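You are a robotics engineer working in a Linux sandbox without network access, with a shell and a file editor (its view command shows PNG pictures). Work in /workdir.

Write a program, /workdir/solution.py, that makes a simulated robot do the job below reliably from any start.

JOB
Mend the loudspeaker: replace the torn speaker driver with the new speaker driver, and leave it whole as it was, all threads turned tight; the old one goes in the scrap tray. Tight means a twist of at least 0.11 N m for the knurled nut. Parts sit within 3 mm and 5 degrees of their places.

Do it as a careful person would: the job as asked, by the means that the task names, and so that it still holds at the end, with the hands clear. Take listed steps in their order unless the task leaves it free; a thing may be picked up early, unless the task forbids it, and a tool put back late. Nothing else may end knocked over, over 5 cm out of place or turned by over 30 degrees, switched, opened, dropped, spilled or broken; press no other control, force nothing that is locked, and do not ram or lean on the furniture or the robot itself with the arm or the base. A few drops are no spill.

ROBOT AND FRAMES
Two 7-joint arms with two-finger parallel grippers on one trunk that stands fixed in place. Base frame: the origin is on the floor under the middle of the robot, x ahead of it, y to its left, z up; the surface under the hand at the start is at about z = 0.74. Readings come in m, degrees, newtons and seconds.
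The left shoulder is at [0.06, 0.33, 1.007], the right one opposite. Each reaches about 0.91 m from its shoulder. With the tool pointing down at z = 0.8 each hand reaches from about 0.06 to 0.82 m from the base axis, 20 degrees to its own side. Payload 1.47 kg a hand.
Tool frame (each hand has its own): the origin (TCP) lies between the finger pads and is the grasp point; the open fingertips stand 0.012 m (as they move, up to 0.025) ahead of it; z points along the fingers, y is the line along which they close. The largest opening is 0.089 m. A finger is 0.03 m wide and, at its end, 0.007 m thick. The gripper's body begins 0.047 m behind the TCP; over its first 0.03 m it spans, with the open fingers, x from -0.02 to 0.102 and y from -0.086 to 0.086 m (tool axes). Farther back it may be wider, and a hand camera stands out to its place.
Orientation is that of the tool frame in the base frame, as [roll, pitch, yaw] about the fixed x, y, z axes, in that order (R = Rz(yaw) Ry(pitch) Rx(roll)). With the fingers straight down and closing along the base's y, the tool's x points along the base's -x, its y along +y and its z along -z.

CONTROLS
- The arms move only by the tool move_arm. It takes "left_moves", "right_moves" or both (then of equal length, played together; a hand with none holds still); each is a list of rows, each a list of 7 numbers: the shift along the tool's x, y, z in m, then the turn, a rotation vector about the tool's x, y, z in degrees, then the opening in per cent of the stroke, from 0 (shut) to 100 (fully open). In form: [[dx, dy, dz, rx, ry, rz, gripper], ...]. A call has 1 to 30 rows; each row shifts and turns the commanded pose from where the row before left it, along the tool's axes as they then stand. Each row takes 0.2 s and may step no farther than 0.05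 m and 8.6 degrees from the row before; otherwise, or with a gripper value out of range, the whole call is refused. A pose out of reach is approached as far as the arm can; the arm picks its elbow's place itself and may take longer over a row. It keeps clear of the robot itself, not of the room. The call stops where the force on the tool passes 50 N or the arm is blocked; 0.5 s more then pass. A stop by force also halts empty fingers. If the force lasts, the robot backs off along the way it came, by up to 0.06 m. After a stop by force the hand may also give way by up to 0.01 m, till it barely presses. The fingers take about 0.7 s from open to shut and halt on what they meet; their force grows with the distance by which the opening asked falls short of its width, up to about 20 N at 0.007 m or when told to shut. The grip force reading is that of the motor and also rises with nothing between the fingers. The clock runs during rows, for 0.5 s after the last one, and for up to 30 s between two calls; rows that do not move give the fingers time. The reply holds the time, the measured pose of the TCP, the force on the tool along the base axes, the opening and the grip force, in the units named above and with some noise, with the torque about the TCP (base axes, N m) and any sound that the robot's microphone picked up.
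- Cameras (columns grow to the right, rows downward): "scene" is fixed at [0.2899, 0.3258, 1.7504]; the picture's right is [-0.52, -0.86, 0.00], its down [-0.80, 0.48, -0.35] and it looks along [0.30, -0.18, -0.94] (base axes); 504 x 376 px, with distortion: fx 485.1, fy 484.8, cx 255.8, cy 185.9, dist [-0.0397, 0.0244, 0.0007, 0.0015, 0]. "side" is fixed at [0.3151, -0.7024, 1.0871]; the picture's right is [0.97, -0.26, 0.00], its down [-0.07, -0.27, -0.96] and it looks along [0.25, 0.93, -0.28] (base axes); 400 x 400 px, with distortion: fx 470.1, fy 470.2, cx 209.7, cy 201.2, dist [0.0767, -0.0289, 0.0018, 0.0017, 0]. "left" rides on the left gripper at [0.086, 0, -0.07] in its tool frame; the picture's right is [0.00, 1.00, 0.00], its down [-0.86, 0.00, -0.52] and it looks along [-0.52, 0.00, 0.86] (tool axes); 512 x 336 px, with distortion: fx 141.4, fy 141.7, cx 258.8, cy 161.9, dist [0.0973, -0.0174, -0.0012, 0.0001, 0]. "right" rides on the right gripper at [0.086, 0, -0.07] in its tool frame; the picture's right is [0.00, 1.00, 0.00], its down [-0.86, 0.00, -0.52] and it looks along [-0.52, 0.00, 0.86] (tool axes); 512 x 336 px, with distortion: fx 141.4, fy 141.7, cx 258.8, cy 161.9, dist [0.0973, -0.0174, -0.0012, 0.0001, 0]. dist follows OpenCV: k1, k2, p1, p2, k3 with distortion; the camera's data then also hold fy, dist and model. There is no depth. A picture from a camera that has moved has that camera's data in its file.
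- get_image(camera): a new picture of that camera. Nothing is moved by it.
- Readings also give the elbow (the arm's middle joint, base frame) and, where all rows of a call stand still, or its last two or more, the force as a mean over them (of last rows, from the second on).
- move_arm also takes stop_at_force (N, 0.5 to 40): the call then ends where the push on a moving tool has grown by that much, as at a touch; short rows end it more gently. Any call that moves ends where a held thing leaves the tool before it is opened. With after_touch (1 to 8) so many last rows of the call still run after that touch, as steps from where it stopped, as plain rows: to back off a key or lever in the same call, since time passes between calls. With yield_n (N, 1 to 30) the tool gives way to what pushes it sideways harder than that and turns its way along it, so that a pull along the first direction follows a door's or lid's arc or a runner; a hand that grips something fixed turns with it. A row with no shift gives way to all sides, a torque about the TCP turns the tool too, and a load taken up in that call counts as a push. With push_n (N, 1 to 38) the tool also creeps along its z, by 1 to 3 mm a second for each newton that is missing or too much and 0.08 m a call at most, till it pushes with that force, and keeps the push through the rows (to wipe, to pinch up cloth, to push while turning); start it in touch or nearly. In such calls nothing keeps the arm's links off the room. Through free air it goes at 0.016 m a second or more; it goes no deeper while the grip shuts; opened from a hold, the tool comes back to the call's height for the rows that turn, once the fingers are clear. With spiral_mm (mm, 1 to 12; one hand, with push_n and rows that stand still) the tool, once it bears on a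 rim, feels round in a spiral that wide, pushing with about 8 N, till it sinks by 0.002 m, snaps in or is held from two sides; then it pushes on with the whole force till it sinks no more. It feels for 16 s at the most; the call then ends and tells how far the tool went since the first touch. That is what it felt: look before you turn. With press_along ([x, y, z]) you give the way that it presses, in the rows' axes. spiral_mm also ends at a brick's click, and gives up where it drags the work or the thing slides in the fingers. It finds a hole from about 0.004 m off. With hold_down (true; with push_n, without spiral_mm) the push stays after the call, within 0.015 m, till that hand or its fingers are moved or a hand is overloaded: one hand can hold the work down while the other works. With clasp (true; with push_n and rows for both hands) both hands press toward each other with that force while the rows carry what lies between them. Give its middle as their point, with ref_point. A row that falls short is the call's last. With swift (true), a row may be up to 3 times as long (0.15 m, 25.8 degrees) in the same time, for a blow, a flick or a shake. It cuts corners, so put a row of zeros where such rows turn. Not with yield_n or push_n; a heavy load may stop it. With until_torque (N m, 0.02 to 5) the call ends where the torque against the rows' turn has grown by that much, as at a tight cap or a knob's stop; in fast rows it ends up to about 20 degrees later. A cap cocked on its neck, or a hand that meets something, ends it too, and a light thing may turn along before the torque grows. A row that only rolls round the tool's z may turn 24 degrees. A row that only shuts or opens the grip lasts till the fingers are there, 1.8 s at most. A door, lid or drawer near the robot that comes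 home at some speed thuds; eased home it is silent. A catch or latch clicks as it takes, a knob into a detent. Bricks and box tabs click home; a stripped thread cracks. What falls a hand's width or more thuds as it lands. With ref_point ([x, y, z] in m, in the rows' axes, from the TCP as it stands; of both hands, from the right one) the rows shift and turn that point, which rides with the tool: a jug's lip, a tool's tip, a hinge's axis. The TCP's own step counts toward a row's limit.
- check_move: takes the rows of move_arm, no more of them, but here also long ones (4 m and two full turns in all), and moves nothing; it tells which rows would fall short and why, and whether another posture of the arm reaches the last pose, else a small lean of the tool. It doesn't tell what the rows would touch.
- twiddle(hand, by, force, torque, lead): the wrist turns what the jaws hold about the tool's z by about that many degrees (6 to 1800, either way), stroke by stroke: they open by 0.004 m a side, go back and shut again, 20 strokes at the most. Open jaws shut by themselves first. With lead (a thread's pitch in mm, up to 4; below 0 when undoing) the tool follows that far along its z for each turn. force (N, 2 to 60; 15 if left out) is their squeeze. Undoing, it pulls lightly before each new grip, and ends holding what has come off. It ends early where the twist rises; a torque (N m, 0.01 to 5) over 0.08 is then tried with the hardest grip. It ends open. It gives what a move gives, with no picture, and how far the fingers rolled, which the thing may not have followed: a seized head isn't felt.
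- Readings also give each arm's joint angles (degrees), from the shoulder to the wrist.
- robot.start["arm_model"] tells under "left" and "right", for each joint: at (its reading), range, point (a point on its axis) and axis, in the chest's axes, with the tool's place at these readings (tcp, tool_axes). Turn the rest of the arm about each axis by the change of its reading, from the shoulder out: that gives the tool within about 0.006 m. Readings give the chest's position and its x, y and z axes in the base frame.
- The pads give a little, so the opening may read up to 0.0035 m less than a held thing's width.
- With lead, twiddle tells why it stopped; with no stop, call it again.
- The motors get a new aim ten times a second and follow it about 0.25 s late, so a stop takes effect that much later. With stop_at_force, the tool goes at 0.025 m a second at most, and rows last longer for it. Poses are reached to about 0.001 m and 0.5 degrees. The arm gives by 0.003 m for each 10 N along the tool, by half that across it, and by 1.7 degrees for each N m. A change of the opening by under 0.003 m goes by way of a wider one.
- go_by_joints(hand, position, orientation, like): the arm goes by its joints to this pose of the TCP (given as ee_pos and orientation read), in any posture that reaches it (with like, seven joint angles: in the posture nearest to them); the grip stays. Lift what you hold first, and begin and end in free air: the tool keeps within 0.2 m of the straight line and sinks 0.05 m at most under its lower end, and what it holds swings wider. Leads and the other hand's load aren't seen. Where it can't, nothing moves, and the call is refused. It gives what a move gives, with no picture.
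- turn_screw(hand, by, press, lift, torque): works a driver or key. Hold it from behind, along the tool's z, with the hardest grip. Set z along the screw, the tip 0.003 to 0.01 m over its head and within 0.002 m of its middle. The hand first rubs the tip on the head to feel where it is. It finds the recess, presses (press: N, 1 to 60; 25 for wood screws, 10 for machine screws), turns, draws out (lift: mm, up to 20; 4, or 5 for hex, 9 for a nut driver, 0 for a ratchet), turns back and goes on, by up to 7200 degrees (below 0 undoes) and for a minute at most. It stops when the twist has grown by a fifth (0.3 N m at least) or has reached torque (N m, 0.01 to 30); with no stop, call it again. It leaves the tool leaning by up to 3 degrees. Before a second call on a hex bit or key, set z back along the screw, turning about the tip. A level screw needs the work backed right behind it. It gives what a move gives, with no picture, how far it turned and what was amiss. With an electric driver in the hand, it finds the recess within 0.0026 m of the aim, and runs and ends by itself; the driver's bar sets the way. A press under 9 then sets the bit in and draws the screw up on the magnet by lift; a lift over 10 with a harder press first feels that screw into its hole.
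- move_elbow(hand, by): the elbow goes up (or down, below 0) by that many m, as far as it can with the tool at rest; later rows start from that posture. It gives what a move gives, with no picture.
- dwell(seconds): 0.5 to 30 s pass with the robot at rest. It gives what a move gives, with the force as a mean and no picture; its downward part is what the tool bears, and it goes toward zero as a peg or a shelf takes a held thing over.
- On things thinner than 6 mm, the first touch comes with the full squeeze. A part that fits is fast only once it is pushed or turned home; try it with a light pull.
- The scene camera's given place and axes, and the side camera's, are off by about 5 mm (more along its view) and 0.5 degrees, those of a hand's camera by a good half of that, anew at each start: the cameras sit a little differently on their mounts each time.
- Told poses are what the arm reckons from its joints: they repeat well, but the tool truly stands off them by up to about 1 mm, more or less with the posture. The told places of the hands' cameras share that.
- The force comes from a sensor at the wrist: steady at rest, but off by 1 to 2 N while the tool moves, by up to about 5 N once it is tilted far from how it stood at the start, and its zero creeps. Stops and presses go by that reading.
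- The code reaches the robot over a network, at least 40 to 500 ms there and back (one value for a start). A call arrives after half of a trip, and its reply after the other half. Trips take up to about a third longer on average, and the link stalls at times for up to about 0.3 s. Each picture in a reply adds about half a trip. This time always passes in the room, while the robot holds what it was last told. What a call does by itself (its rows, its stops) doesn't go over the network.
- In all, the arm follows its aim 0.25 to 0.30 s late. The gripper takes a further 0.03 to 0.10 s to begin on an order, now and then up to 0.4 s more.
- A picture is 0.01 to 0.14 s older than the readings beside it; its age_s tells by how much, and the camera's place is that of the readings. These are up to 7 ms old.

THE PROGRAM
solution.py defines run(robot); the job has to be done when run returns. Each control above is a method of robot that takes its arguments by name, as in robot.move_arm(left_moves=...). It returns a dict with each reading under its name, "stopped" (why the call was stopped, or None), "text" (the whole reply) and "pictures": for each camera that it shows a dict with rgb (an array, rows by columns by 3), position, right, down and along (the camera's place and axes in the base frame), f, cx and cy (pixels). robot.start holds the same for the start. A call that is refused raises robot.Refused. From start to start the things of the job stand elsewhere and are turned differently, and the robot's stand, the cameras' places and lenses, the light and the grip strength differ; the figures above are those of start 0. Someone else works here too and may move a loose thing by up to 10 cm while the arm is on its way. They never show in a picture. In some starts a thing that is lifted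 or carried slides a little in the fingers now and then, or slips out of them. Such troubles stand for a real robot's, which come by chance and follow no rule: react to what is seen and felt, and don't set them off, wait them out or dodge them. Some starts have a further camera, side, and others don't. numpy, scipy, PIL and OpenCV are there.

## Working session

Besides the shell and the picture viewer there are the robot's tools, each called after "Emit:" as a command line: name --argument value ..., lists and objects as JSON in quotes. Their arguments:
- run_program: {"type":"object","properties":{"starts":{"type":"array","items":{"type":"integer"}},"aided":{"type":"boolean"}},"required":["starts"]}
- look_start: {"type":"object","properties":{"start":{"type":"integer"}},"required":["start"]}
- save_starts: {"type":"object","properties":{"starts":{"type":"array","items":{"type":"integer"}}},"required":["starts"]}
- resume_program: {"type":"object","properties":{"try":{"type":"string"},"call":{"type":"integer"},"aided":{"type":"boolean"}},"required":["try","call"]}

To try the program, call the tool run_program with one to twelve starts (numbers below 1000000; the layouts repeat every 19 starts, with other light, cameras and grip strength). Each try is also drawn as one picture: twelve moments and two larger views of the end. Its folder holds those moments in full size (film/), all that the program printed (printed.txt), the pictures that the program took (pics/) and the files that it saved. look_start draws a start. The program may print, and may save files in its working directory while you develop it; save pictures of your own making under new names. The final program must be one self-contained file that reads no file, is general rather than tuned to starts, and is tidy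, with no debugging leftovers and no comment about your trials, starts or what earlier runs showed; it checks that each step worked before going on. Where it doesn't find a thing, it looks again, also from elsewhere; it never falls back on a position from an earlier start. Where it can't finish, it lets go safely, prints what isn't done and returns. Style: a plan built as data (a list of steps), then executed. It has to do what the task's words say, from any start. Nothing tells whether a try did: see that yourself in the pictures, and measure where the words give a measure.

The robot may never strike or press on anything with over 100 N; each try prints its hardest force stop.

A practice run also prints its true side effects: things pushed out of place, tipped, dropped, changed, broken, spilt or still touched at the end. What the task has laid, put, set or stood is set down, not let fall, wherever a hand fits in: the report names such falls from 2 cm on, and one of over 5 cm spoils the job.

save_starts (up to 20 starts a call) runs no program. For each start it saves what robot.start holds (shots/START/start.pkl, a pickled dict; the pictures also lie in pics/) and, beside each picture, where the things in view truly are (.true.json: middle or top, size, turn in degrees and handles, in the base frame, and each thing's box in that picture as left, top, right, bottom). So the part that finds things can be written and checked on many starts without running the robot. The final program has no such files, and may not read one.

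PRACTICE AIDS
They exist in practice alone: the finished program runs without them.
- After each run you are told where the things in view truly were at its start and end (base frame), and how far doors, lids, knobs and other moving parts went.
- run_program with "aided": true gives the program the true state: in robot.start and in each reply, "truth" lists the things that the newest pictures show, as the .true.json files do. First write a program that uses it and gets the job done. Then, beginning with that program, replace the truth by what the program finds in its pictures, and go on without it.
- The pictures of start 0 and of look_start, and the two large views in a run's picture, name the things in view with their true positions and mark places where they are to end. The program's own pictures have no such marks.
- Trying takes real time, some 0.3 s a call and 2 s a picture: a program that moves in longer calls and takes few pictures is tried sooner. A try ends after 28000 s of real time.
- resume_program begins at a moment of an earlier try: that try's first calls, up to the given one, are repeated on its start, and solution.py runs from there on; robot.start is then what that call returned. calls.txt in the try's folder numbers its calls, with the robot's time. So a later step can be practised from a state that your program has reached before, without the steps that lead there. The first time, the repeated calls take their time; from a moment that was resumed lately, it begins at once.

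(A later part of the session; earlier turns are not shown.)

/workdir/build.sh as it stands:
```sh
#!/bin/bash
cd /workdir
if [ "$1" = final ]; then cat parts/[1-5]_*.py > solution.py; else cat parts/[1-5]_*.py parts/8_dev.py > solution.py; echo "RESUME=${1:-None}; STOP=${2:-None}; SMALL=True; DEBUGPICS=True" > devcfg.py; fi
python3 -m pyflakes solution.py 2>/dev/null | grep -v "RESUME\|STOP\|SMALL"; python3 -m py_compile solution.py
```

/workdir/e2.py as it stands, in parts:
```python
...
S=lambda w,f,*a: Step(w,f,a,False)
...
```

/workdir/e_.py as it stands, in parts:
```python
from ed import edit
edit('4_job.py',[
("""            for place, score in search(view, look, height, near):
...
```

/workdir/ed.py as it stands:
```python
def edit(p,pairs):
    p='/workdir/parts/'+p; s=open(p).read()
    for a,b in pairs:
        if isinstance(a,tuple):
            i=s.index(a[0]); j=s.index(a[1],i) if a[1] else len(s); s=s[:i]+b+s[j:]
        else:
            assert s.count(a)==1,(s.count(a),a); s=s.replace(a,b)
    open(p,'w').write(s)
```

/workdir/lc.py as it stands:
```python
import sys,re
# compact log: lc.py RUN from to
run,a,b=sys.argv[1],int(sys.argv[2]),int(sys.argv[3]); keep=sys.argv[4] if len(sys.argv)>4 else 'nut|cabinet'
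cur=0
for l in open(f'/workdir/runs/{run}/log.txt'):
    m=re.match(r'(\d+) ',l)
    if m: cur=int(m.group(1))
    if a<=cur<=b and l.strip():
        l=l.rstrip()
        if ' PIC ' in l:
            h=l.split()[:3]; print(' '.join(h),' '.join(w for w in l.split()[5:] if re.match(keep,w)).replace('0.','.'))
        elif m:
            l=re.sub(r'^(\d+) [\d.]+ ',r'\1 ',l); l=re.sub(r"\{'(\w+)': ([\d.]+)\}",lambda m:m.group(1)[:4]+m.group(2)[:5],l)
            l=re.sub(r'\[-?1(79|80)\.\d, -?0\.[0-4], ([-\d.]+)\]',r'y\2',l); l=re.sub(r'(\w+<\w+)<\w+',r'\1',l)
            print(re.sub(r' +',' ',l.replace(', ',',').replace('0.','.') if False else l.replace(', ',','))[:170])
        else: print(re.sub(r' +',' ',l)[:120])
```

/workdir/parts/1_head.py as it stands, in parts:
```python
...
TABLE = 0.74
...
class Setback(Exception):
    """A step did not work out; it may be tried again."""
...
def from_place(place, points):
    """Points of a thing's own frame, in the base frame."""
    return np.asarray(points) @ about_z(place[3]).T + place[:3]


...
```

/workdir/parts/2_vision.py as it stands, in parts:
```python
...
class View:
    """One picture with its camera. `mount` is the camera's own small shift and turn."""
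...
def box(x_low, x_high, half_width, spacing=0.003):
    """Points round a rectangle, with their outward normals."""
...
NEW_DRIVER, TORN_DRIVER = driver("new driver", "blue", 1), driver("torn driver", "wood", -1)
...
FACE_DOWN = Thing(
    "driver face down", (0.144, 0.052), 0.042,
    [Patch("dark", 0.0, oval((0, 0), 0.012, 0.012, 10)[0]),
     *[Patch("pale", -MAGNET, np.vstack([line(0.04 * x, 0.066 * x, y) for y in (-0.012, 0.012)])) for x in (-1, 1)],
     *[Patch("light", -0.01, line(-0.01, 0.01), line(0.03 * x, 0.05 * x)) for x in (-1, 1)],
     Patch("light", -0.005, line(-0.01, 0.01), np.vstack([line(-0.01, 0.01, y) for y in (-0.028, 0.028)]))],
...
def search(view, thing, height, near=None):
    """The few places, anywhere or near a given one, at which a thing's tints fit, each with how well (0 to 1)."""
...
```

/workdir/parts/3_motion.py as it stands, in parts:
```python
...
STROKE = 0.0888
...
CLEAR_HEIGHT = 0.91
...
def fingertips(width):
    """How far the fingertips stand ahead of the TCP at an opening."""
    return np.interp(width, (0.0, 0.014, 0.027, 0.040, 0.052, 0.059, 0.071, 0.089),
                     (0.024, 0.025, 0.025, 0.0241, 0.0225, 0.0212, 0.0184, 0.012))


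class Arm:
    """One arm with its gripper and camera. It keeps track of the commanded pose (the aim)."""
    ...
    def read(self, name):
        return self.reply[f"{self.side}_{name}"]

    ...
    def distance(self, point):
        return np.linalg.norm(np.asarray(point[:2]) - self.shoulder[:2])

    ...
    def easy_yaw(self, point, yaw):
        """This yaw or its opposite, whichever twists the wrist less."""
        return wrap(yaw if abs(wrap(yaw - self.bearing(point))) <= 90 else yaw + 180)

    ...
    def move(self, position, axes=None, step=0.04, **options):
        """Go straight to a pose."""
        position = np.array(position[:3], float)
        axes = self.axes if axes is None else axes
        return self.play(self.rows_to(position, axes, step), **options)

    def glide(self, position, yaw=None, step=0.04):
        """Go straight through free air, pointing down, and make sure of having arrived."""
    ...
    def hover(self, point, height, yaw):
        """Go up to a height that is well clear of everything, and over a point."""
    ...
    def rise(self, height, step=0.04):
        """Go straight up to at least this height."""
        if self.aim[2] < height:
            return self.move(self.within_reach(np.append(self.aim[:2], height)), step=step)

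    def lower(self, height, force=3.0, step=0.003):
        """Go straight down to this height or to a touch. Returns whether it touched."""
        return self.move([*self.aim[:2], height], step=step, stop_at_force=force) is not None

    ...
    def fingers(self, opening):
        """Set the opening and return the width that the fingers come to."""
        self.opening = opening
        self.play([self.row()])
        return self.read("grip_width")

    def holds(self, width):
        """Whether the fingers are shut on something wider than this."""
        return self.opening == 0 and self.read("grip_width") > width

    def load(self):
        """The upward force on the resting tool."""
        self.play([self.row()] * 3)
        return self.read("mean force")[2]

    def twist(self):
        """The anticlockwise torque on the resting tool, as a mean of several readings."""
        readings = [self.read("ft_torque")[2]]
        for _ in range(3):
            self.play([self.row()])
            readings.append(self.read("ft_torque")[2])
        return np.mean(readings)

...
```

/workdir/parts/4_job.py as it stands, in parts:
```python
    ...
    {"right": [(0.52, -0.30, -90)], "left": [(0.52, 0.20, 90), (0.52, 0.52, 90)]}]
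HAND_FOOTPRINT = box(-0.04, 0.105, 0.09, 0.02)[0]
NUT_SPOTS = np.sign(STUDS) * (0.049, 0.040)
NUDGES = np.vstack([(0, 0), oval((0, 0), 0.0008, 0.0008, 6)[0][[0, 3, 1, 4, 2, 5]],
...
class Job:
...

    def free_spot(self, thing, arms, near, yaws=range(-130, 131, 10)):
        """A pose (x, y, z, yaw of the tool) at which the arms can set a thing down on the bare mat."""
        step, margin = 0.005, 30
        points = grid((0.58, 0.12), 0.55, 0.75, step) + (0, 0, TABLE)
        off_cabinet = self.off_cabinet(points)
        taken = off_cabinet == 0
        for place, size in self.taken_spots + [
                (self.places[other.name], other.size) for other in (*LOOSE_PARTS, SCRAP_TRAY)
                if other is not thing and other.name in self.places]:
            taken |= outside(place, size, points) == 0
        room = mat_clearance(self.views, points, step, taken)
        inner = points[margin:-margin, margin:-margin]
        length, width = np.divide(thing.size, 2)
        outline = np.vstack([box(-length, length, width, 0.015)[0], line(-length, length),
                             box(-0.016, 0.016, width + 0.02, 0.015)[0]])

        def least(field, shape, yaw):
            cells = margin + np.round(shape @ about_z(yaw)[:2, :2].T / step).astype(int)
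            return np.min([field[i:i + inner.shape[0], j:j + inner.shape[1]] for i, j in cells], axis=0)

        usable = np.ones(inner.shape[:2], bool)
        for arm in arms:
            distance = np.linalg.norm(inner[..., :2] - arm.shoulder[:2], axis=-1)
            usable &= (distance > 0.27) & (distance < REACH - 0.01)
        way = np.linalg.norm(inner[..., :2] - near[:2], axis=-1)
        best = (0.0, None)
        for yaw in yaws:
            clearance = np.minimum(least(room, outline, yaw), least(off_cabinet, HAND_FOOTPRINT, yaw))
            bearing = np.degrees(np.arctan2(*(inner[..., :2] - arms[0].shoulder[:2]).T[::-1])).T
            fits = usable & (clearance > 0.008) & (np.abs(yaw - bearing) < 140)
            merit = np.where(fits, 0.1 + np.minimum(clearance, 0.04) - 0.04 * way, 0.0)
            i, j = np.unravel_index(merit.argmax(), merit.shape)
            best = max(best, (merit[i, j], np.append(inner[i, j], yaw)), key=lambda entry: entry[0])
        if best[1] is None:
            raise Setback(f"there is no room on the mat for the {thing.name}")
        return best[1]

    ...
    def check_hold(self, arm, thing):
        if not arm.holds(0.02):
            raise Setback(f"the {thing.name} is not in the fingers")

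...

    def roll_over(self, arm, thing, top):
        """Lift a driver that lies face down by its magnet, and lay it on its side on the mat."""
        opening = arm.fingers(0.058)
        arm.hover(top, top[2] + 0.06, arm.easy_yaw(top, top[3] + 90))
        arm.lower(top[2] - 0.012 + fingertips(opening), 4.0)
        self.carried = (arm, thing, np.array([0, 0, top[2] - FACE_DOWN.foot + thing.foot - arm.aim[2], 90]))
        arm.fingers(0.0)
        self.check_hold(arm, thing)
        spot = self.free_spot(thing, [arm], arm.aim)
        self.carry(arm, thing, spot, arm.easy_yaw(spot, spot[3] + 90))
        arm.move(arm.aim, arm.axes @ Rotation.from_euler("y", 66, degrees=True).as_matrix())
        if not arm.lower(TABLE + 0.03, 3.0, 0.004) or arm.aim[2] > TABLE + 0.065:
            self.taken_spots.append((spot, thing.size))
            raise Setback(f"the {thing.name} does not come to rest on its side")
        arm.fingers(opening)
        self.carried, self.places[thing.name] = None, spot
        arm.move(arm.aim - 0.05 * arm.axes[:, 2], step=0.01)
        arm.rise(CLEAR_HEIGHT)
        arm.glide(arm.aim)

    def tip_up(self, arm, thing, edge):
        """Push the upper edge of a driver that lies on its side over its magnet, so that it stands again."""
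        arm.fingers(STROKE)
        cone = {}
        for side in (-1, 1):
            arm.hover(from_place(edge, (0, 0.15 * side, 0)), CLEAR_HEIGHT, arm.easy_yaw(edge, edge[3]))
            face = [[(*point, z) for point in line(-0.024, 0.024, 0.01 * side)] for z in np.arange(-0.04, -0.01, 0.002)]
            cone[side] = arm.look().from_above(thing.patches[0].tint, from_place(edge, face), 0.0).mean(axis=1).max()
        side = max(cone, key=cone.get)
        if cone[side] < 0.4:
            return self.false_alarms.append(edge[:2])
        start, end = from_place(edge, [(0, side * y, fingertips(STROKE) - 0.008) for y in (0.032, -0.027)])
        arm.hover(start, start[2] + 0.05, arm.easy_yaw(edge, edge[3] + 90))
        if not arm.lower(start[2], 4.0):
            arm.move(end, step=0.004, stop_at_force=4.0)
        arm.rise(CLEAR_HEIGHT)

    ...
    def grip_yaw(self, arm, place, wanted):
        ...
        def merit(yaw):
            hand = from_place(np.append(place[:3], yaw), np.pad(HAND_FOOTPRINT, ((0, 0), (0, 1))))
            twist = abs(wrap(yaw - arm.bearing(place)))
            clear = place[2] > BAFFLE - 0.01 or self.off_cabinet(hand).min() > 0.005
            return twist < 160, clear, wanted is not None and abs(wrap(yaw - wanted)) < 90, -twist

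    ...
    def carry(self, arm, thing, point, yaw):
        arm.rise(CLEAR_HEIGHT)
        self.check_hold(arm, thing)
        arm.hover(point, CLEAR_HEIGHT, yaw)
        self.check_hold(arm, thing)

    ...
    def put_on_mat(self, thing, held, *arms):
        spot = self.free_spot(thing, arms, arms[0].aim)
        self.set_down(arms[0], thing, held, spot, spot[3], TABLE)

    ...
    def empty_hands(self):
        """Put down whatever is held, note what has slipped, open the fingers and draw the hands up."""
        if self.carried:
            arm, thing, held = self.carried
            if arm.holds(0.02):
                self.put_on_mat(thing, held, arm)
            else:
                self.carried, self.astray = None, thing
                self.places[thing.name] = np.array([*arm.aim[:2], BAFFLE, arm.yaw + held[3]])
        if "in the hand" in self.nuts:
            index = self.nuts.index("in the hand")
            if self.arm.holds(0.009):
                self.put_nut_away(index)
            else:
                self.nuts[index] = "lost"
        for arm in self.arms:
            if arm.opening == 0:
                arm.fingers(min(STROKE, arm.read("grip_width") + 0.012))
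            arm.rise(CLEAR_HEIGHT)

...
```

```bash
cd /workdir && for d in runs/0[345]*; do n=$(grep -c "roll_over<" $d/log.txt 2>/dev/null); m=$(grep -c "tip_up<" $d/log.txt 2>/dev/null); if [ "${n:-0}" != 0 ] || [ "${m:-0}" != 0 ]; then echo $d roll $n tip $m; fi; done; cat e1.py; cat t32.py; cat exp.sh
```

```text
runs/038_start15 roll 0 tip 8
runs/038_start5 roll 10 tip 4
runs/039_start0 roll 10 tip 8
runs/039_start1 roll 0 tip 4
runs/039_start11 roll 20 tip 4
runs/039_start13 roll 0 tip 4
runs/039_start3 roll 0 tip 4
runs/039_start4 roll 0 tip 78
runs/039_start9 roll 0 tip 8
runs/041_start49 roll 0 tip 8
runs/051_start4 roll 29 tip 58

def experiment(job):
    n=int(re.search(r'start(\d+)',os.getcwd()).group(1)); rng=np.random.default_rng(n)
    def attempt(what,action):
        ok=carry_out(job,dev_step(50,Step(what,action))); log('RESULT',what,ok,brief({k:v for k,v in TRUTH.items() if 'new' in k})); return ok
    if not attempt('bearings',Job.get_bearings): return
    arm=job.arm
    for k in range(3):
        def drop(job):
            job.take(arm,NEW_DRIVER); spot=job.free_spot(NEW_DRIVER,[arm],np.array([0.9,0.3]))
            job.carry(arm,NEW_DRIVER,spot,spot[3]); roll=[0,50,-60][(n+k)%3]
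            arm.move(arm.aim+(0,0,0.0 if not roll else -0.01),arm.axes@Rotation.from_euler('x',roll,degrees=True).as_matrix())
            arm.opening=0.07
            arm.play([arm.row((0,0.01*(roll==0),0))]*2+[arm.row()]*3)
            arm.rise(0.96); arm.glide(arm.aim); job.in_trouble=True
            arm.look(); log('RESULT dropped',roll,brief({k:v for k,v in TRUTH.items() if 'new' in k}))
        if not attempt('drop',drop): return
        if not attempt('recover',lambda job:job.spot(arm,NEW_DRIVER)): return
import re,glob,sys
for run in sorted(glob.glob(f'runs/{sys.argv[1]}_*')):
    out=[];last=None;act=None
    for l in open(run+'/log.txt'):
        m=re.search(r'PIC (\d+).*new:\[\(\[([^\]]*)\],([-\d.]+),(\d+)\)',l)
        if m:
            p=[float(x) for x in m.group(2).split(',')]; s=(round(p[0],2),round(p[1],2),int(m.group(4)))
            if last is None or abs(s[2]-last[2])>8 or abs(s[0]-last[0])+abs(s[1]-last[1])>0.025: out.append(f'p{m.group(1)}:{s[0]},{s[1]},t{s[2]}'); last=s; act=None
        for k in('roll_over','tip_up'):
            if k in l and act!=k and ' PIC ' not in l: out.append(k.upper()); act=k
        if l.startswith('RESULT dropped'): out.append('|DROP|')
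        if l.startswith('!!!!!'): out.append('!'+l[14:60].strip()); act=None
    print(run[-7:],' '.join(out)[:600])
#!/bin/bash
# exp.sh "('run',step)" file.py
./build.sh "$1"; cat $2 >> solution.py
cat >> solution.py <<'F'

def run(robot):
    note_truth(robot.start); experiment(Job(Spy(robot)))
F
```

```bash
cd /workdir && for d in runs/04[0-9]* runs/05*; do grep -H "thud" $d/log.txt 2>/dev/null | cut -c1-110 | head -3; done | head -70
```

```text
runs/041_start49/log.txt:348 591.1 l glide<hover<carry  [0.5349, 0.2699, 0.9125] [179.6, 0.2, 91.7] F [0.2, 0.
runs/051_start4/log.txt:119 154.2 l glide<hover<carry  [0.3998, 0.4143, 0.911] [180.0, 0.0, 22.8] F [-0.4, -0.
runs/051_start4/log.txt:522 874.7 l glide<hover<carry  [0.4953, 0.4098, 0.911] [-180.0, 0.0, -0.2] F [-0.3, -0
```

```bash
cd /workdir && python3 t32.py 038; python3 t32.py 039; python3 t32.py 041 | grep start49;  python3 t32.py 051; grep -h "roll_over" runs/039_start0/log.txt runs/039_start11/log.txt | grep -v PIC | cut -c1-190 | head -34
```

```text
_start0 p1:0.55,0.48,t0 p12:0.49,0.47,t50 |DROP| !'the new driver does not lie as it should') p36:0.45,0.36,t0 p38:0.45,0.37,t75 |DROP|
_start1 p1:0.5,0.45,t0 p12:0.5,0.34,t0 |DROP|
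start11 p1:0.74,0.27,t0 !'the new driver is not in the fingers') p16:0.51,0.33,t0 p18:0.43,0.38,t180 |DROP|
start12 p1:0.48,0.42,t0 p12:0.39,0.27,t180 |DROP|
start13 p1:0.59,0.46,t0 p12:0.53,0.4,t75 |DROP|
start15 p1:0.61,0.43,t0 p12:0.54,0.36,t75 |DROP| TIP_UP p29:0.51,0.36,t0 p31:0.55,0.56,t75 |DROP| TIP_UP p48:0.56,0.53,t0 p50:0.6,0.45,t177 |DROP|
_start3 p1:0.77,0.43,t0 p12:0.59,0.35,t176 |DROP|
_start4 p1:0.49,0.51,t0 p12:0.41,0.4,t0 |DROP| p17:0.37,0.4,t75 |DROP|
_start5 p1:0.55,0.44,t0 p12:0.67,0.53,t0 |DROP| p18:0.72,0.5,t180 |DROP| ROLL_OVER p35:0.66,0.54,t75 TIP_UP p36:0.63,0.54,t0 p38:-0.01,0.31,t75 |DROP|
_start7 p1:0.75,0.42,t0 p12:0.73,0.2,t0 |DROP|
_start8 p1:0.59,0.54,t0 p12:0.1,0.4,t75 |DROP|
_start9 p1:0.61,0.44,t0 p12:0.48,0.4,t75 |DROP|
_start0 p1:0.55,0.48,t0 p12:0.46,0.27,t0 |DROP| p18:0.53,0.3,t154 |DROP| ROLL_OVER p22:0.47,0.28,t75 TIP_UP p24:0.44,0.26,t0 p29:0.48,0.29,t75 |DROP| TIP_UP p33:0.46,0.27,t0
_start1 p1:0.5,0.45,t0 p12:0.53,0.31,t75 |DROP| TIP_UP p21:0.56,0.33,t0 p23:0.48,0.44,t0 p26:0.53,0.15,t0 |DROP| p32:0.63,0.17,t180 |DROP|
start11 p1:0.74,0.27,t0 p12:0.47,0.42,t180 |DROP| ROLL_OVER p16:0.5,0.41,t75 TIP_UP p17:0.46,0.4,t0 p22:0.58,0.34,t157 |DROP| ROLL_OVER p30:0.52,0.38,t112
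start12 p1:0.48,0.42,t0 p12:0.46,0.3,t0 |DROP| p17:0.43,0.36,t0 p21:0.43,0.29,t75 |DROP|
start13 p1:0.59,0.46,t0 p12:0.5,0.32,t75 |DROP| TIP_UP p21:0.53,0.33,t0 p23:0.45,0.45,t0 p26:0.47,0.21,t75 |DROP|
_start3 p1:0.77,0.43,t0 p12:0.53,0.31,t0 |DROP| p18:0.51,0.29,t75 |DROP| TIP_UP p36:0.54,0.31,t0 p38:0.74,0.41,t0 p41:0.73,0.43,t0 |DROP| p45:0.74,0.41,t0
_start4 p1:0.49,0.51,t0 p12:0.66,0.08,t75 |DROP| TIP_UP p45:0.63,0.09,t0 p47:0.4,-0.09,t0 p50:0.51,0.43,t75 |DROP| TIP_UP p59:0.47,0.43,t0 p61:0.4,0.41,t0 p63:0.34,0.41,t0 p67:0.55,0.14,t180 |DROP|
_start9 p1:0.61,0.44,t0 p12:0.48,0.32,t0 |DROP| p18:0.45,0.32,t75 |DROP| TIP_UP p22:0.49,0.32,t0 p27:0.5,0.33,t75 |DROP| TIP_UP p31:0.47,0.32,t0
start49 p1:0.74,0.27,t0 !'the torn driver is not in the fingers') !'the new driver is not in the fingers') p45:0.74,0.32,t57 TIP_UP p52:0.74,0.29,t0 p54:0.52,0.37,t0 p56:0.54,-0.01,t0 p57:0.65,0.07,t0 p62:0.54,-0.01,t0 p63:0.65,0.07,t0
start17 p1:0.74,0.3,t0 p16:0.74,0.19,t0 p17:0.68,0.25,t0 p19:0.73,0.18,t0 p24:0.63,0.56,t0 p26:0.73,0.19,t0 p31:0.67,0.24,t0 p33:0.73,0.17,t0 !'there is no room on the mat for the grille') !'there is no room on the mat for the grille') !'there is no room on the mat for the grille') !'there is no room on the mat for the grille')
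_start3 p1:0.77,0.43,t0 p14:0.49,0.51,t0 !'there is no room on the mat for the new drive !'there is no room on the mat for the new drive !'there is no room on the mat for the new drive !'there is no room on the mat for the new drive p36:0.49,-0.09,t0 !'there is no room on the mat for the new drive !'there is no room on the mat for the new drive !'there is no room on the mat for the new drive !'there is no room on the mat for the new drive p55:0.48,-0.19,t0 !'there is no room on the mat for the new drive !'there is no room on the mat for the new drive !'there is no room on the mat for the new drive !'t
_start4 p1:0.49,0.51,t0 !'the left arm was stopped in row 2 (left hand) p16:0.34,0.5,t180 ROLL_OVER p21:0.64,0.09,t180 p37:0.6,0.04,t180 !'the new driver is not where it was seen') ROLL_OVER p67:0.49,0.42,t180 p82:0.48,0.51,t180 ROLL_OVER !'the new driver does not come to rest on its s p107:0.49,0.43,t180 ROLL_OVER p112:0.57,0.01,t112 TIP_UP p116:0.57,0.03,t75 TIP_UP p136:0.57,0.07,t0 p138:0.57,0.04,t0 !'there is no room on the mat for the new drive !'there is no room on the mat for the new drive !'there is no room on the mat for the new drive !'there is no room on the mat for the new drive !ocalError
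128 182.6 l fingers<roll_over<line_up  [0.4825, 0.2718, 0.939] [180.0, -0.1, 28.0] F [-0.21, 0.29, -0.02] T 0.01 w 0.0585 0.0  
129 183.9 l glide<hover<roll_over  [0.5169, 0.2893, 0.8497] [-179.9, 0.0, 27.9] F [0.2, 0.3, 0.3] T 0.0 w 0.0585 0.0  
130 188.1 l lower<roll_over<line_up {'stop_at_force': 4.0} [0.5169, 0.2888, 0.7985] [-179.9, 0.0, 27.9] F [-0.6, -0.1, -0.1] T 0.01 w 0.0585 0.1  
131 189.2 l fingers<roll_over<line_up  [0.5158, 0.2901, 0.8014] [-179.6, -0.1, 27.9] F [-3.93, 1.08, 4.97] T 0.0 w 0.0369 19.4  
132 190.9 l rise<carry<roll_over  [0.5163, 0.2892, 0.9098] [179.9, 0.0, 27.9] F [-0.3, 0.0, -1.3] T -0.01 w 0.0369 19.9  
135 195.5 l roll_over<line_up<take  [0.4552, 0.2692, 0.9098] [180.0, -60.1, 29.8] F [0.8, 0.0, -2.8] T 0.11 w 0.0369 20.0  
136 202.2 l lower<roll_over<line_up {'stop_at_force': 3.0} [0.4551, 0.2696, 0.7883] [180.0, -60.1, 29.9] F [0.5, -0.1, -2.8] T 0.1 w 0.0369 19.9  
137 204.0 l lower<roll_over<line_up {'stop_at_force': 3.0} [0.4546, 0.2703, 0.776] [-179.9, -60.1, 29.8] F [0.6, -0.3, -2.8] T 0.12 w 0.0369 20.2  row 5 TOUCH 
138 205.3 l fingers<roll_over<line_up  [0.4546, 0.2701, 0.7756] [-179.9, -60.1, 29.8] F [0.68, -0.47, -1.59] T 0.14 w 0.0585 0.1  
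139 207.2 l roll_over<line_up<take  [0.4172, 0.2486, 0.8004] [-179.9, -60.1, 29.8] F [0.7, -0.2, -1.4] T 0.11 w 0.0585 0.1  
140 208.6 l rise<roll_over<line_up  [0.4173, 0.248, 0.9096] [-179.9, -60.1, 29.8] F [0.9, -0.2, -1.2] T 0.13 w 0.0585 0.0  
141 210.9 l glide<roll_over<line_up  [0.4172, 0.2476, 0.91] [179.8, 0.1, 29.9] F [-0.2, 0.2, -0.1] T 0.0 w 0.0585 0.1  
82 116.0 l fingers<roll_over<line_up  [0.4403, 0.4471, 0.9332] [179.9, -0.2, -35.0] F [0.28, 0.13, -0.19] T 0.0 w 0.0581 0.0  
83 117.3 l glide<hover<roll_over  [0.4723, 0.4227, 0.843] [-180.0, 0.1, -35.5] F [-0.5, -0.3, -0.6] T 0.0 w 0.0581 0.0  
84 121.3 l lower<roll_over<line_up {'stop_at_force': 4.0} [0.4729, 0.4232, 0.793] [-180.0, 0.0, -35.3] F [0.3, 0.0, -0.1] T 0.01 w 0.0581 0.1  
85 123.0 l fingers<roll_over<line_up  [0.473, 0.4234, 0.7931] [-180.0, 0.0, -35.3] F [0.25, 0.16, -0.12] T 0.0 w 0.0367 26.6  
86 124.6 l rise<carry<roll_over  [0.4729, 0.4235, 0.9102] [-180.0, 0.0, -35.3] F [0.2, 0.1, -1.7] T 0.01 w 0.0367 27.2  
90 129.6 l roll_over<line_up<take  [0.4897, 0.4043, 0.9094] [179.8, -59.8, 0.3] F [0.4, 0.1, -1.4] T 0.01 w 0.0367 26.3  
91 136.2 l lower<roll_over<line_up {'stop_at_force': 3.0} [0.4894, 0.4051, 0.7888] [179.9, -59.8, 0.3] F [0.8, 0.2, -1.4] T 0.0 w 0.0367 26.8  
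92 137.3 l lower<roll_over<line_up {'stop_at_force': 3.0} [0.4896, 0.4053, 0.7861] [180.0, -59.9, 0.2] F [0.0, 0.1, 0.1] T 0.05 w 0.0367 26.3  row 3 TOUCH 
93 138.3 l fingers<roll_over<line_up  [0.4896, 0.4053, 0.7861] [180.0, -59.9, 0.3] F [0.51, -0.05, 0.04] T 0.04 w 0.0581 0.1  
94 139.9 l roll_over<line_up<take  [0.4458, 0.4052, 0.8112] [-180.0, -59.8, 0.2] F [0.8, 0.0, -0.3] T 0.02 w 0.0581 0.1  
95 141.3 l rise<roll_over<line_up  [0.4459, 0.405, 0.9097] [179.8, -60.0, 0.4] F [0.7, 0.1, -0.1] T 0.01 w 0.0581 0.0  
96 143.5 l glide<roll_over<line_up  [0.4451, 0.4057, 0.9105] [-179.9, 0.2, 0.2] F [0.4, -0.1, 0.0] T 0.0 w 0.0581 0.2  
184 277.1 l fingers<roll_over<line_up  [0.5363, 0.3633, 0.9427] [-179.9, 0.1, -27.4] F [0.29, 0.09, -0.24] T 0.0 w 0.0581 0.0  
185 278.5 l glide<hover<roll_over  [0.5715, 0.3401, 0.848] [180.0, 0.2, -26.8] F [0.1, 0.0, -0.3] T 0.01 w 0.0581 0.1  
186 282.5 l lower<roll_over<line_up {'stop_at_force': 4.0} [0.5713, 0.3402, 0.7979] [-179.9, 0.1, -26.8] F [0.2, 0.2, -0.1] T 0.02 w 0.0581 0.1  
187 284.2 l fingers<roll_over<line_up  [0.5724, 0.341, 0.8025] [-179.4, -0.4, -26.5] F [-2.04, -0.2, 5.39] T 0.06 w 0.0372 26.7  
188 285.8 l rise<carry<roll_over  [0.5731, 0.3417, 0.9067] [-180.0, 0.0, -26.5] F [0.0, 0.2, -1.1] T 0.01 w 0.0372 27.0  
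192 292.7 l roll_over<line_up<take  [0.4899, 0.3998, 0.9103] [180.0, -59.8, -30.0] F [0.5, -0.1, -1.3] T 0.0 w 0.0367 26.3  
193 299.3 l lower<roll_over<line_up {'stop_at_force': 3.0} [0.4895, 0.4003, 0.7897] [-179.9, -59.8, -30.2] F [0.6, 0.0, -1.4] T -0.03 w 0.0367 26.7  
194 300.8 l lower<roll_over<line_up {'stop_at_force': 3.0} [0.4896, 0.4004, 0.7794] [-179.9, -59.7, -30.2] F [0.6, 0.1, -1.4] T -0.03 w 0.0367 26.5  row 5 TOUCH 
195 301.8 l fingers<roll_over<line_up  [0.4897, 0.4004, 0.7794] [-179.9, -59.8, -30.2] F [0.49, -0.03, -0.41] T 0.01 w 0.0581 0.0  
196 303.4 l roll_over<line_up<take  [0.4521, 0.4222, 0.8041] [-179.9, -59.8, -30.1] F [0.6, -0.1, 0.0] T -0.01 w 0.0581 0.0  
```

View /workdir/start0/pics/000_scene.png

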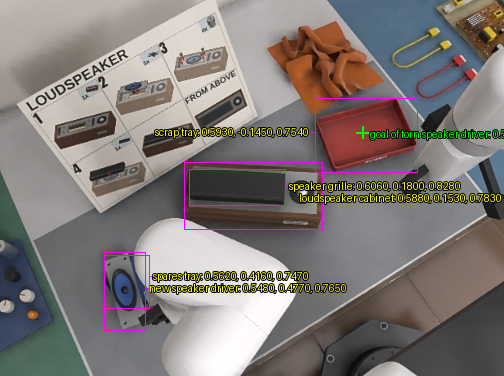

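```bash
cd /workdir && python3 lc.py 051_start4 355 735 new | grep "roll_over\|!!!!!\|=====\|thud\|set_down<\|let_go\|draw_nearer" | grep -v "fingers<roll\|glide<hover\|rise<" | cut -c1-175 | head -60
```

```text
358 l fingers<let_go [0.4903,0.4197,0.7939] y89.9 F [-0.42,-0.39,-0.05] T 0.01 w 0.0551 0.0
359 l let_go<set_down [0.4898,0.4195,0.8448] y89.9 F [-0.7,-0.5,0.0] T 0.0 w 0.0551 0.1
===== 33 trial after call 365
413 l fingers<draw_nearer [0.4862,0.3788,0.9321] y90.1 F [-0.48,-0.42,-0.28] T 0.0 w 0.0888 0.0
416 l draw_nearer<trial [0.4441,0.4106,0.8634] [-174.2,-26.3,-1.1] F [-1.7,-0.7,0.1] T 0.03 w 0.0888 0.0
417 l draw_nearer<trial stop4.0 [0.481,0.4183,0.7921] [-174.3,-26.3,-1.2] F [-1.6,-0.9,0.3] T 0.06 w 0.0888 0.0
418 l fingers<draw_nearer [0.4804,0.4182,0.7918] [-174.2,-26.3,-1.3] F [-1.36,-1.5,0.59] T 0.06 w 0.0381 27.6
419 l draw_nearer<trial [0.4804,0.4183,0.911] [-174.3,-26.2,-1.3] F [-1.4,-0.8,-1.5] T 0.03 w 0.0381 27.3
420 l draw_nearer<trial [0.4694,0.5126,0.9116] [-173.9,-26.4,-1.4] F [-1.4,-1.0,-1.5] T 0.05 w 0.0381 27.7
421 l lower<draw_nearer stop2.5 [0.4703,0.512,0.7917] [-174.0,-26.5,-1.4] F [-1.9,-1.2,0.1] T 0.05 w 0.0381 27.4 row 30 TOUCH
422 l fingers<let_go [0.4692,0.5121,0.7919] [-174.0,-26.5,-1.4] F [-1.59,-0.9,0.22] T 0.03 w 0.0556 0.1
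423 l let_go<draw_nearer [0.4468,0.5075,0.8353] [-173.9,-26.4,-1.4] F [-1.2,-1.1,0.3] T 0.05 w 0.0556 0.0
425 l glide<draw_nearer [0.4469,0.5079,0.9119] y-1.5 F [-0.5,-0.6,0.2] T 0.01 w 0.0556 0.1
===== 34 turn after call 473
518 l lower<roll_over stop4.0 [0.4803,0.5149,0.7938] y89.8 F [-0.6,-0.5,0.1] T 0.01 w 0.0575 0.0
523 l roll_over<line_up [0.4944,0.4105,0.9117] [179.8,-2.2,0.2] F [-1.1,0.1,0.9] T 0.0 w 0.0 21.4 row 2 the held thing left the tool
524 l lower<roll_over stop3.0 [0.495,0.4091,0.808] [180.0,-1.6,0.1] F [-1.3,-0.7,1.4] T 0.01 w 0.0 21.0 row 28 TOUCH
!!!!! Setback('the new driver does not come to rest on its side')
544 l lower<roll_over stop4.0 [0.4915,0.4389,0.7964] y12.3 F [-0.6,-0.6,0.3] T 0.01 w 0.0581 0.1
550 l roll_over<line_up [0.5701,0.0354,0.9117] [-179.8,-65.9,-90.4] F [-1.3,-1.1,-1.1] T 0.18 w 0.0367 27.9
551 l lower<roll_over stop3.0 [0.5701,0.0372,0.7896] [-179.9,-65.7,-90.1] F [-1.3,-0.7,-1.3] T 0.19 w 0.0367 27.8
552 l lower<roll_over [0.57,0.0371,0.7899] [-179.9,-65.7,-90.2] F [-1.28,-0.55,-1.41] T 0.18 w 0.0367 28.2
553 l lower<roll_over stop3.0 [0.5702,0.0369,0.7875] [179.8,-65.8,-89.9] F [-1.3,-0.6,-0.2] T 0.21 w 0.0367 27.7 row 3 TOUCH
555 l roll_over<line_up [0.5694,0.0811,0.8085] [179.7,-65.7,-89.8] F [-1.0,-1.0,-0.1] T 0.14 w 0.0581 0.0
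557 l glide<roll_over [0.5705,0.0822,0.9114] y-89.9 F [-1.2,-0.8,0.2] T 0.0 w 0.0581 0.0
734 l fingers<let_go [0.5701,0.0347,0.7862] y0.1 F [-0.89,-0.73,0.48] T 0.01 w 0.0699 0.0
735 l let_go<set_down [0.5699,0.0351,0.8356] y0.1 F [-0.5,-0.5,-0.2] T 0.0 w 0.0699 0.0
===== 35 trial after call 735
```

```bash
cd /workdir && python3 lc.py 051_start4 556 735 new | grep -v "refine\|search\|glide<hover\|rise<\|travel<\|look<" | cut -c1-150 | head -70
```

```text
557 l glide<roll_over [0.5705,0.0822,0.9114] y-89.9 F [-1.2,-0.8,0.2] T 0.0 w 0.0581 0.0
560 PIC 112 new:[([.571,.01,.768],-1.0,112)]
563 PIC 113 new:[([.571,.01,.768],-1.0,112)]
564 l fingers<tip_up [0.5701,0.0315,0.941] y-90.9 F [-0.72,-0.46,0.09] T 0.0 w 0.0888 0.0
570 PIC 114 new:[([.571,.01,.768],-1.0,112)]
574 PIC 115 new:[([.571,.01,.768],-1.0,112)]
578 l lower<tip_up stop4.0 [0.5691,-0.0408,0.7971] y-91.0 F [-1.1,-0.9,0.6] T 0.01 w 0.0888 0.0
579 l tip_up<line_up stop4.0 [0.5709,0.0186,0.7968] y-91.0 F [-0.8,-1.2,1.5] T 0.0 w 0.0888 0.1
584 PIC 116 new:[([.571,.029,.763],4.0,75)]
587 PIC 117 new:[([.571,.029,.763],4.0,75)]
588 l fingers<tip_up [0.5677,0.064,0.9438] y-86.5 F [-1.0,-0.6,0.5] T 0.0 w 0.0888 0.1
592 PIC 118 new:[([.571,.029,.763],4.0,75)]
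596 PIC 119 new:[([.571,.029,.763],4.0,75)]
600 l lower<tip_up stop4.0 [0.5713,-0.0065,0.7955] y-86.5 F [-0.9,-0.5,0.7] T 0.01 w 0.0888 0.1
601 l tip_up<line_up stop4.0 [0.5703,0.0156,0.7961] y-86.5 F [-1.3,-0.7,0.5] T 0.01 w 0.0888 0.1 row 8 TOUCH
606 PIC 120 new:[([.571,.029,.763],6.0,75)]
607 l fingers<tip_up [0.5672,0.0644,0.9416] y-86.5 F [-0.9,-0.75,0.39] T 0.0 w 0.0888 0.1
612 PIC 121 new:[([.571,.029,.763],6.0,75)]
617 PIC 122 new:[([.571,.029,.763],6.0,75)]
621 l lower<tip_up stop4.0 [0.5744,-0.0072,0.797] y-83.3 F [-1.1,-0.7,0.4] T 0.0 w 0.0888 0.1
622 l tip_up<line_up stop4.0 [0.5724,0.0128,0.798] y-83.3 F [-0.5,-1.3,0.4] T 0.0 w 0.0888 0.0 row 7 TOUCH
627 PIC 123 new:[([.571,.03,.763],9.0,75)]
628 l fingers<tip_up [0.5663,0.0641,0.9428] y-83.3 F [-0.57,-0.3,0.23] T 0.01 w 0.0888 0.1
633 PIC 124 new:[([.571,.03,.763],9.0,75)]
637 PIC 125 new:[([.571,.03,.763],9.0,75)]
644 l lower<tip_up stop4.0 [0.5592,-0.0094,0.7967] y-81.0 F [-0.7,-0.6,-0.1] T 0.0 w 0.0888 0.1
645 l tip_up<line_up stop4.0 [0.5566,0.0095,0.7974] y-81.2 F [-0.6,-1.7,1.4] T -0.05 w 0.0888 0.1 row 7 TOUCH
650 PIC 126 new:[([.57,.033,.763],9.0,75)]
651 l fingers<tip_up [0.5477,0.0626,0.9424] y-81.1 F [-1.0,-0.55,-0.14] T 0.0 w 0.0888 0.0
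655 PIC 127 new:[([.57,.033,.763],9.0,75)]
659 PIC 128 new:[([.57,.033,.763],9.0,75)]
663 l lower<tip_up stop4.0 [0.5744,-0.0026,0.7966] y-80.9 F [-1.0,-0.4,-0.2] T 0.0 w 0.0888 0.1
664 l tip_up<line_up stop4.0 [0.5712,0.0174,0.7973] y-80.9 F [-1.2,-1.1,0.6] T 0.0 w 0.0888 0.1 row 7 TOUCH
672 PIC 129 new:[([.57,.033,.763],1.0,75)]
673 l fingers<take [0.4403,0.2134,0.9668] y-21.7 F [-0.75,-0.83,0.17] T 0.0 w 0.0759 0.0
677 PIC 130 new:[([.57,.033,.763],1.0,75)]
678 l fingers<tip_up [0.5632,0.0681,0.9408] y-81.0 F [-0.91,-0.84,0.12] T 0.0 w 0.0888 0.1
682 PIC 131 new:[([.57,.033,.763],1.0,75)]
686 PIC 132 new:[([.57,.033,.763],1.0,75)]
690 l lower<tip_up stop4.0 [0.5748,-0.0032,0.7953] y-79.7 F [-0.9,-1.0,0.3] T 0.01 w 0.0888 0.1
691 l tip_up<line_up stop4.0 [0.5721,0.0137,0.7957] y-79.7 F [-0.6,-1.5,-0.1] T 0.0 w 0.0888 0.0 row 6 TOUCH
696 PIC 133 new:[([.57,.033,.763],11.0,75)]
697 l fingers<tip_up [0.5615,0.0681,0.9415] y-79.7 F [-0.88,-0.75,0.1] T 0.0 w 0.0888 0.0
701 PIC 134 new:[([.57,.033,.763],11.0,75)]
705 PIC 135 new:[([.57,.033,.763],11.0,75)]
709 l lower<tip_up stop4.0 [0.5761,-0.0024,0.7983] y-79.0 F [-0.9,-0.7,0.3] T 0.02 w 0.0888 0.1
710 l tip_up<line_up stop4.0 [0.5645,0.055,0.7993] y-79.0 F [-0.8,-0.6,0.0] T 0.0 w 0.0888 0.1
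711 l tip_up<line_up [0.5645,0.0547,0.799] y-79.0 F [-0.62,-0.57,-0.18] T 0.0 w 0.0888 0.0
716 PIC 136 new:[([.566,.067,.761],2.0,0)]
722 PIC 137 new:[([.566,.067,.761],2.0,0)]
725 l fingers<take [0.5663,0.0658,0.8716] y20.3 F [-0.63,-0.68,0.2] T 0.01 w 0.0888 0.1
726 l glide<take [0.5663,0.0657,0.8716] y20.3 F [-0.68,-0.64,0.17] T 0.01 w 0.0888 0.1
727 l lower<take stop4.0 [0.5666,0.0655,0.7861] y20.3 F [-0.5,-1.0,0.1] T 0.01 w 0.0888 0.1
728 l fingers<take [0.5663,0.066,0.7859] y20.3 F [-0.94,-0.52,0.4] T 0.01 w 0.0516 27.5
732 l glide<set_down [0.57,0.0352,0.8353] y0.1 F [-0.7,-0.8,-1.8] T 0.0 w 0.0516 28.0
733 l lower<set_down stop2.5 [0.5701,0.0347,0.7862] y0.1 F [-1.0,-0.4,0.9] T 0.01 w 0.0516 27.5 row 15 TOUCH
734 l fingers<let_go [0.5701,0.0347,0.7862] y0.1 F [-0.89,-0.73,0.48] T 0.01 w 0.0699 0.0
735 l let_go<set_down [0.5699,0.0351,0.8356] y0.1 F [-0.5,-0.5,-0.2] T 0.0 w 0.0699 0.0
===== 35 trial after call 735
```

```bash
cd /workdir && grep -h " tip_up<line_up" runs/039_start{0,1,3,9,13,11}/log.txt runs/041_start49/log.txt | cut -c1-200 | head -14; grep -h "PIC 120" runs/051_start4/log.txt | cut -c1-300; cat show.py 2>/dev/null | head -20; ls *.py | tr '\n' ' '
```

```text
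152 228.5 l tip_up<line_up<take {'stop_at_force': 4.0} [0.4538, 0.2682, 0.7971] [179.9, 0.0, 30.4] F [-0.3, 0.4, -0.4] T -0.01 w 0.0888 0.2  
216 323.1 l tip_up<line_up<take {'stop_at_force': 4.0} [0.4641, 0.2742, 0.7965] [-180.0, -0.1, 31.7] F [-0.4, 0.0, -0.2] T -0.01 w 0.0888 0.1  
102 174.7 l tip_up<line_up<take {'stop_at_force': 4.0} [0.5505, 0.3237, 0.796] [-179.8, 0.1, 41.5] F [0.0, 0.1, 0.2] T 0.0 w 0.0887 0.0  
184 285.2 l tip_up<line_up<take {'stop_at_force': 4.0} [0.5251, 0.3035, 0.7961] [179.8, 0.3, 29.4] F [-0.4, -0.2, -0.6] T 0.02 w 0.0889 0.0  
132 181.0 l tip_up<line_up<take {'stop_at_force': 4.0} [0.4745, 0.3184, 0.7966] [-179.9, 0.1, 1.8] F [0.6, 0.4, 0.0] T 0.01 w 0.0888 0.1  
197 278.0 l tip_up<line_up<take {'stop_at_force': 4.0} [0.4798, 0.3224, 0.7968] [-179.9, 0.2, 25.6] F [0.9, 0.3, 0.1] T 0.02 w 0.0888 0.0  
99 158.0 l tip_up<line_up<take {'stop_at_force': 4.0} [0.5185, 0.3285, 0.7945] [-179.7, 0.0, 21.5] F [0.5, 0.0, 0.0] T 0.0 w 0.0887 0.1  
104 157.2 l tip_up<line_up<take {'stop_at_force': 4.0} [0.4719, 0.4048, 0.7948] [-179.9, 0.1, 0.1] F [0.6, 0.0, -0.4] T 0.01 w 0.0889 0.2  
500 802.8 l tip_up<line_up<take {'stop_at_force': 4.0} [0.7375, 0.2837, 0.7927] [-179.9, -0.1, -88.1] F [0.4, -0.1, -0.3] T 0.03 w 0.0888 0.1  
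606 PIC 120 left look<glance<spot cabinet:[([0.465,0.17,0.783],-112.0,0)] new:[([0.571,0.029,0.763],6.0,75)] nut:[([0.484,0.263,0.826],-112.0,0),([0.516,0.251,0.826],-112.0,0),([0.438,0.148,0.826],-112.0,0),([0.47,0.136,0.826],-112.0,0)] grille:[([0.395,-0.099,0.753],90.0,0)] torn:[([0.477,0.199,0.8
cam.py devcfg.py e1.py e2.py e_.py ed.py kin.py lc.py lib.py mont.py orth.py seq.py solution.py solution_v1.py solution_v2.py t1.py t10.py t11.py t12.py t13.py t14.py t15.py t16.py t17.py t18.py t19.py t2.py t20.py t21.py t22.py t23.py t24.py t25.py t3.py t30.py t31.py t32.py t33.py t34.py t35.py t36.py t4.py t40.py t41.py t42.py t43.py t44.py t45.py t46.py t5.py t6.py t7.py t8.py t9.py vm.py vt.py 
```

```bash
cd /workdir && cp -r parts parts_bak8 && python3 - <<'E'
from ed import edit
edit('4_job.py',[
("HAND_FOOTPRINT = box(-0.04, 0.105, 0.09, 0.02)[0]\n",
"""# What the hand covers of the table, how near to its shoulder it can work, and how far its wrist may twist.
Stance = namedtuple("Stance", "footprint nearest twist")
UPRIGHT = Stance(box(-0.04, 0.105, 0.09, 0.02)[0], 0.27, 140)
LYING = Stance(box(-0.2, 0.04, 0.08, 0.02)[0], 0.43, 75)
"""),
("def free_spot(self, thing, arms, near, yaws=range(-130, 131, 10)):","def free_spot(self, thing, arms, near, yaws=range(-130, 131, 10), stance=UPRIGHT):"),
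("if other is not thing and other.name in self.places]:","if other.name != thing.name and other.name in self.places]:"),
("(distance > 0.27) &","(distance > stance.nearest) &"),
("least(off_cabinet, HAND_FOOTPRINT, yaw))","least(off_cabinet, stance.footprint, yaw))"),
("(np.abs(yaw - bearing) < 140)","(np.abs(yaw - bearing) < stance.twist)"),
("np.pad(HAND_FOOTPRINT,","np.pad(UPRIGHT.footprint,"),
(("    def roll_over(self","    def tip_up(self"),
'''    def roll_over(self, arm, thing, top):
        """Lift a driver that lies face down by its magnet, and lay it on its side on the mat."""
        spot = self.free_spot(thing._replace(size=(0.09, 0.11)), [arm], top, stance=LYING)
        opening = arm.fingers(0.058)
        arm.hover(top, top[2] + 0.06, arm.easy_yaw(top, top[3] + 90))
        arm.lower(top[2] - 0.012 + fingertips(opening), 4.0)
        self.carried = (arm, thing, np.array([0, 0, top[2] - FACE_DOWN.foot + thing.foot - arm.aim[2], 90]))
        arm.fingers(0.0)
        self.check_hold(arm, thing)
        self.carry(arm, thing, spot, spot[3])
        stopped = arm.move(arm.aim, arm.axes @ Rotation.from_euler("y", 60, degrees=True).as_matrix())
        if stopped or not arm.lower(TABLE + 0.03, 3.0, 0.004) or arm.aim[2] > TABLE + 0.065:
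            arm.rise(CLEAR_HEIGHT)
            arm.glide(arm.aim)
            self.taken_spots.append((spot, (0.01, 0.01)))
            raise Setback(f"the {thing.name} does not come to rest on its side")
        arm.fingers(opening)
        self.carried, self.places[thing.name] = None, spot + (0, 0, 0, 90)
        arm.move(arm.aim - 0.05 * arm.axes[:, 2], step=0.01)
        arm.rise(CLEAR_HEIGHT)
        arm.glide(arm.aim)

'''),
("""        start, end = from_place(edge, [(0, side * y, fingertips(STROKE) - 0.008) for y in (0.032, -0.027)])
        arm.hover(start, start[2] + 0.05, arm.easy_yaw(edge, edge[3] + 90))
        if not arm.lower(start[2], 4.0):
            arm.move(end, step=0.004, stop_at_force=4.0)
""","""        arc = from_place(edge, [(0, side * y, fingertips(STROKE) - depth) for y, depth in (
            (0.034, 0.013), (0.020, 0.013), (0.006, 0.006), (-0.027, 0.006))])
        arm.hover(arc[0], arc[0][2] + 0.05, arm.easy_yaw(edge, edge[3] + 90))
        for point in arc:
            if arm.move(point, step=0.004, stop_at_force=6.0):
                break
"""),
("""            arm, thing, held = self.carried
            if arm.holds(0.02):
                self.put_on_mat(thing, held, arm)
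""","""            (arm, thing, held), astray = self.carried, self.astray
            if arm.holds(0.02):
                self.put_on_mat(thing, held, arm)
                self.astray = astray
"""),
])
E
./build.sh; cat t46.py | head -30; ls runs/049_start80 | head -40 | tr '\n' ' '; ls runs/050_start98 | grep state | tr '\n' ' '
```

```text
import glob,re,numpy as np
seen=set()
for run in sorted(glob.glob('runs/0[2-5][0-9]_start*')):
    try: L=open(run+'/log.txt').read().split('\n')
    except OSError: continue
    if run[5:8]=='039': continue
    last={}; gripped=False
    for l in L:
        if re.search(r'fingers<(take|let_go|roll|empty)|tip_up',l) and ' PIC ' not in l and not re.search(r'w 0\.0[78]\d* 0\.',l): last={}
        if ' PIC ' in l:
            for k,c in re.findall(r'(new|torn|grille|cabinet):\[\(\[([^\]]*)\]',l):
                c=np.array(eval(c))
                if k in last and np.linalg.norm(c[:2]-last[k][:2])>0.03 and abs(c[2]-last[k][2])<0.006 and c[2]<0.79:
                    d=[min(np.hypot(p[0]-0.06,p[1]-s) for s in(0.33,-0.33)) for p in(last[k],c)]
                    print(run[5:],k,last[k][:2],'->',c[:2],'moved %.3f shoulder %.3f -> %.3f'%(np.linalg.norm(c[:2]-last[k][:2]),*d))
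                last[k]=c
calls.txt film film.png pics printed.txt solution.py state00.pkl state01.pkl state02.pkl state03.pkl state04.pkl state05.pkl state06.pkl state07.pkl state08.pkl state09.pkl state10.pkl state11.pkl state12.pkl state13.pkl state14.pkl state15.pkl state16.pkl state17.pkl state18.pkl state19.pkl state20.pkl state21.pkl state22.pkl state23.pkl 
```

```bash
cd /workdir && cat > t50.py <<'E'
import pickle,glob,re,sys,types,numpy as np
src=''.join(open(f).read() for f in sorted(glob.glob('parts/[1-5]_*.py')))
exec(src)
for run in sorted(glob.glob('runs/049_*')+glob.glob('runs/050_*')):
    out=[]
    for k in (7,8):
        try: S=pickle.load(open(f'{run}/state{k:02d}.pkl','rb'))
        except OSError: continue
        job=Job.__new__(Job); job.__dict__.update(S['job']); job.arms=[]
        for d in S['arms']: a=Arm.__new__(Arm); a.__dict__.update(d); job.arms.append(a)
        job.views=[]
        for d in S['views']: v=View.__new__(View); v.__dict__.update(d); job.views.append(v)
        arm=job.arms[S['arm']]; th=(TORN_DRIVER,NEW_DRIVER)[k-7]; p=job.places[NEW_DRIVER.name]
        def t(f):
            try: return np.round(f(),2).tolist()
            except Setback: return 'NONE'
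        out.append(t(lambda:job.free_spot(th._replace(size=(0.09,0.11)),[arm],p,stance=LYING)))
        if k==8:
            yaw=arm.easy_yaw(p,p[3]); out.append(t(lambda:job.free_spot(th,[arm],p,yaw+np.arange(-90,91,10))))
    print(run[5:],int(re.search(r'start(\d+)',run).group(1))%19,arm.side[0],'%.3f'%arm.distance(p),out)
E
python3 t50.py
```

```text
Traceback (most recent call last):
  File "/workdir/t50.py", line 20, in <module>
    print(run[5:],int(re.search(r'start(\d+)',run).group(1))%19,arm.side[0],'%.3f'%arm.distance(p),out)
                                                                ^^^
NameError: name 'arm' is not defined. Did you mean: 'Arm'?
```

```bash
cd /workdir && sed -i "s#sorted(glob.glob('runs/049_\*')+glob.glob('runs/050_\*'))#list({int(re.search(r'start(\\\\d+)',f).group(1))%19:f[:-12] for f in sorted(glob.glob('runs/0[345]*/state08.pkl'))}.values())#" t50.py && python3 t50.py
```

```text
Traceback (most recent call last):
  File "/workdir/t50.py", line 17, in <module>
    out.append(t(lambda:job.free_spot(th._replace(size=(0.09,0.11)),[arm],p,stance=LYING)))
               ~^^^^^^^^^^^^^^^^^^^^^^^^^^^^^^^^^^^^^^^^^^^^^^^^^^^^^^^^^^^^^^^^^^^^^^^^^^
  File "/workdir/t50.py", line 15, in t
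    try: return np.round(f(),2).tolist()
                         ~^^
  File "/workdir/t50.py", line 17, in <lambda>
    out.append(t(lambda:job.free_spot(th._replace(size=(0.09,0.11)),[arm],p,stance=LYING)))
                        ~~~~~~~~~~~~~^^^^^^^^^^^^^^^^^^^^^^^^^^^^^^^^^^^^^^^^^^^^^^^^^^^^
  File "<string>", line 894, in free_spot
  File "<string>", line 885, in least
ValueError: setting an array element with a sequence. The requested array has an inhomogeneous shape after 1 dimensions. The detected shape was (40,) + inhomogeneous part.
```

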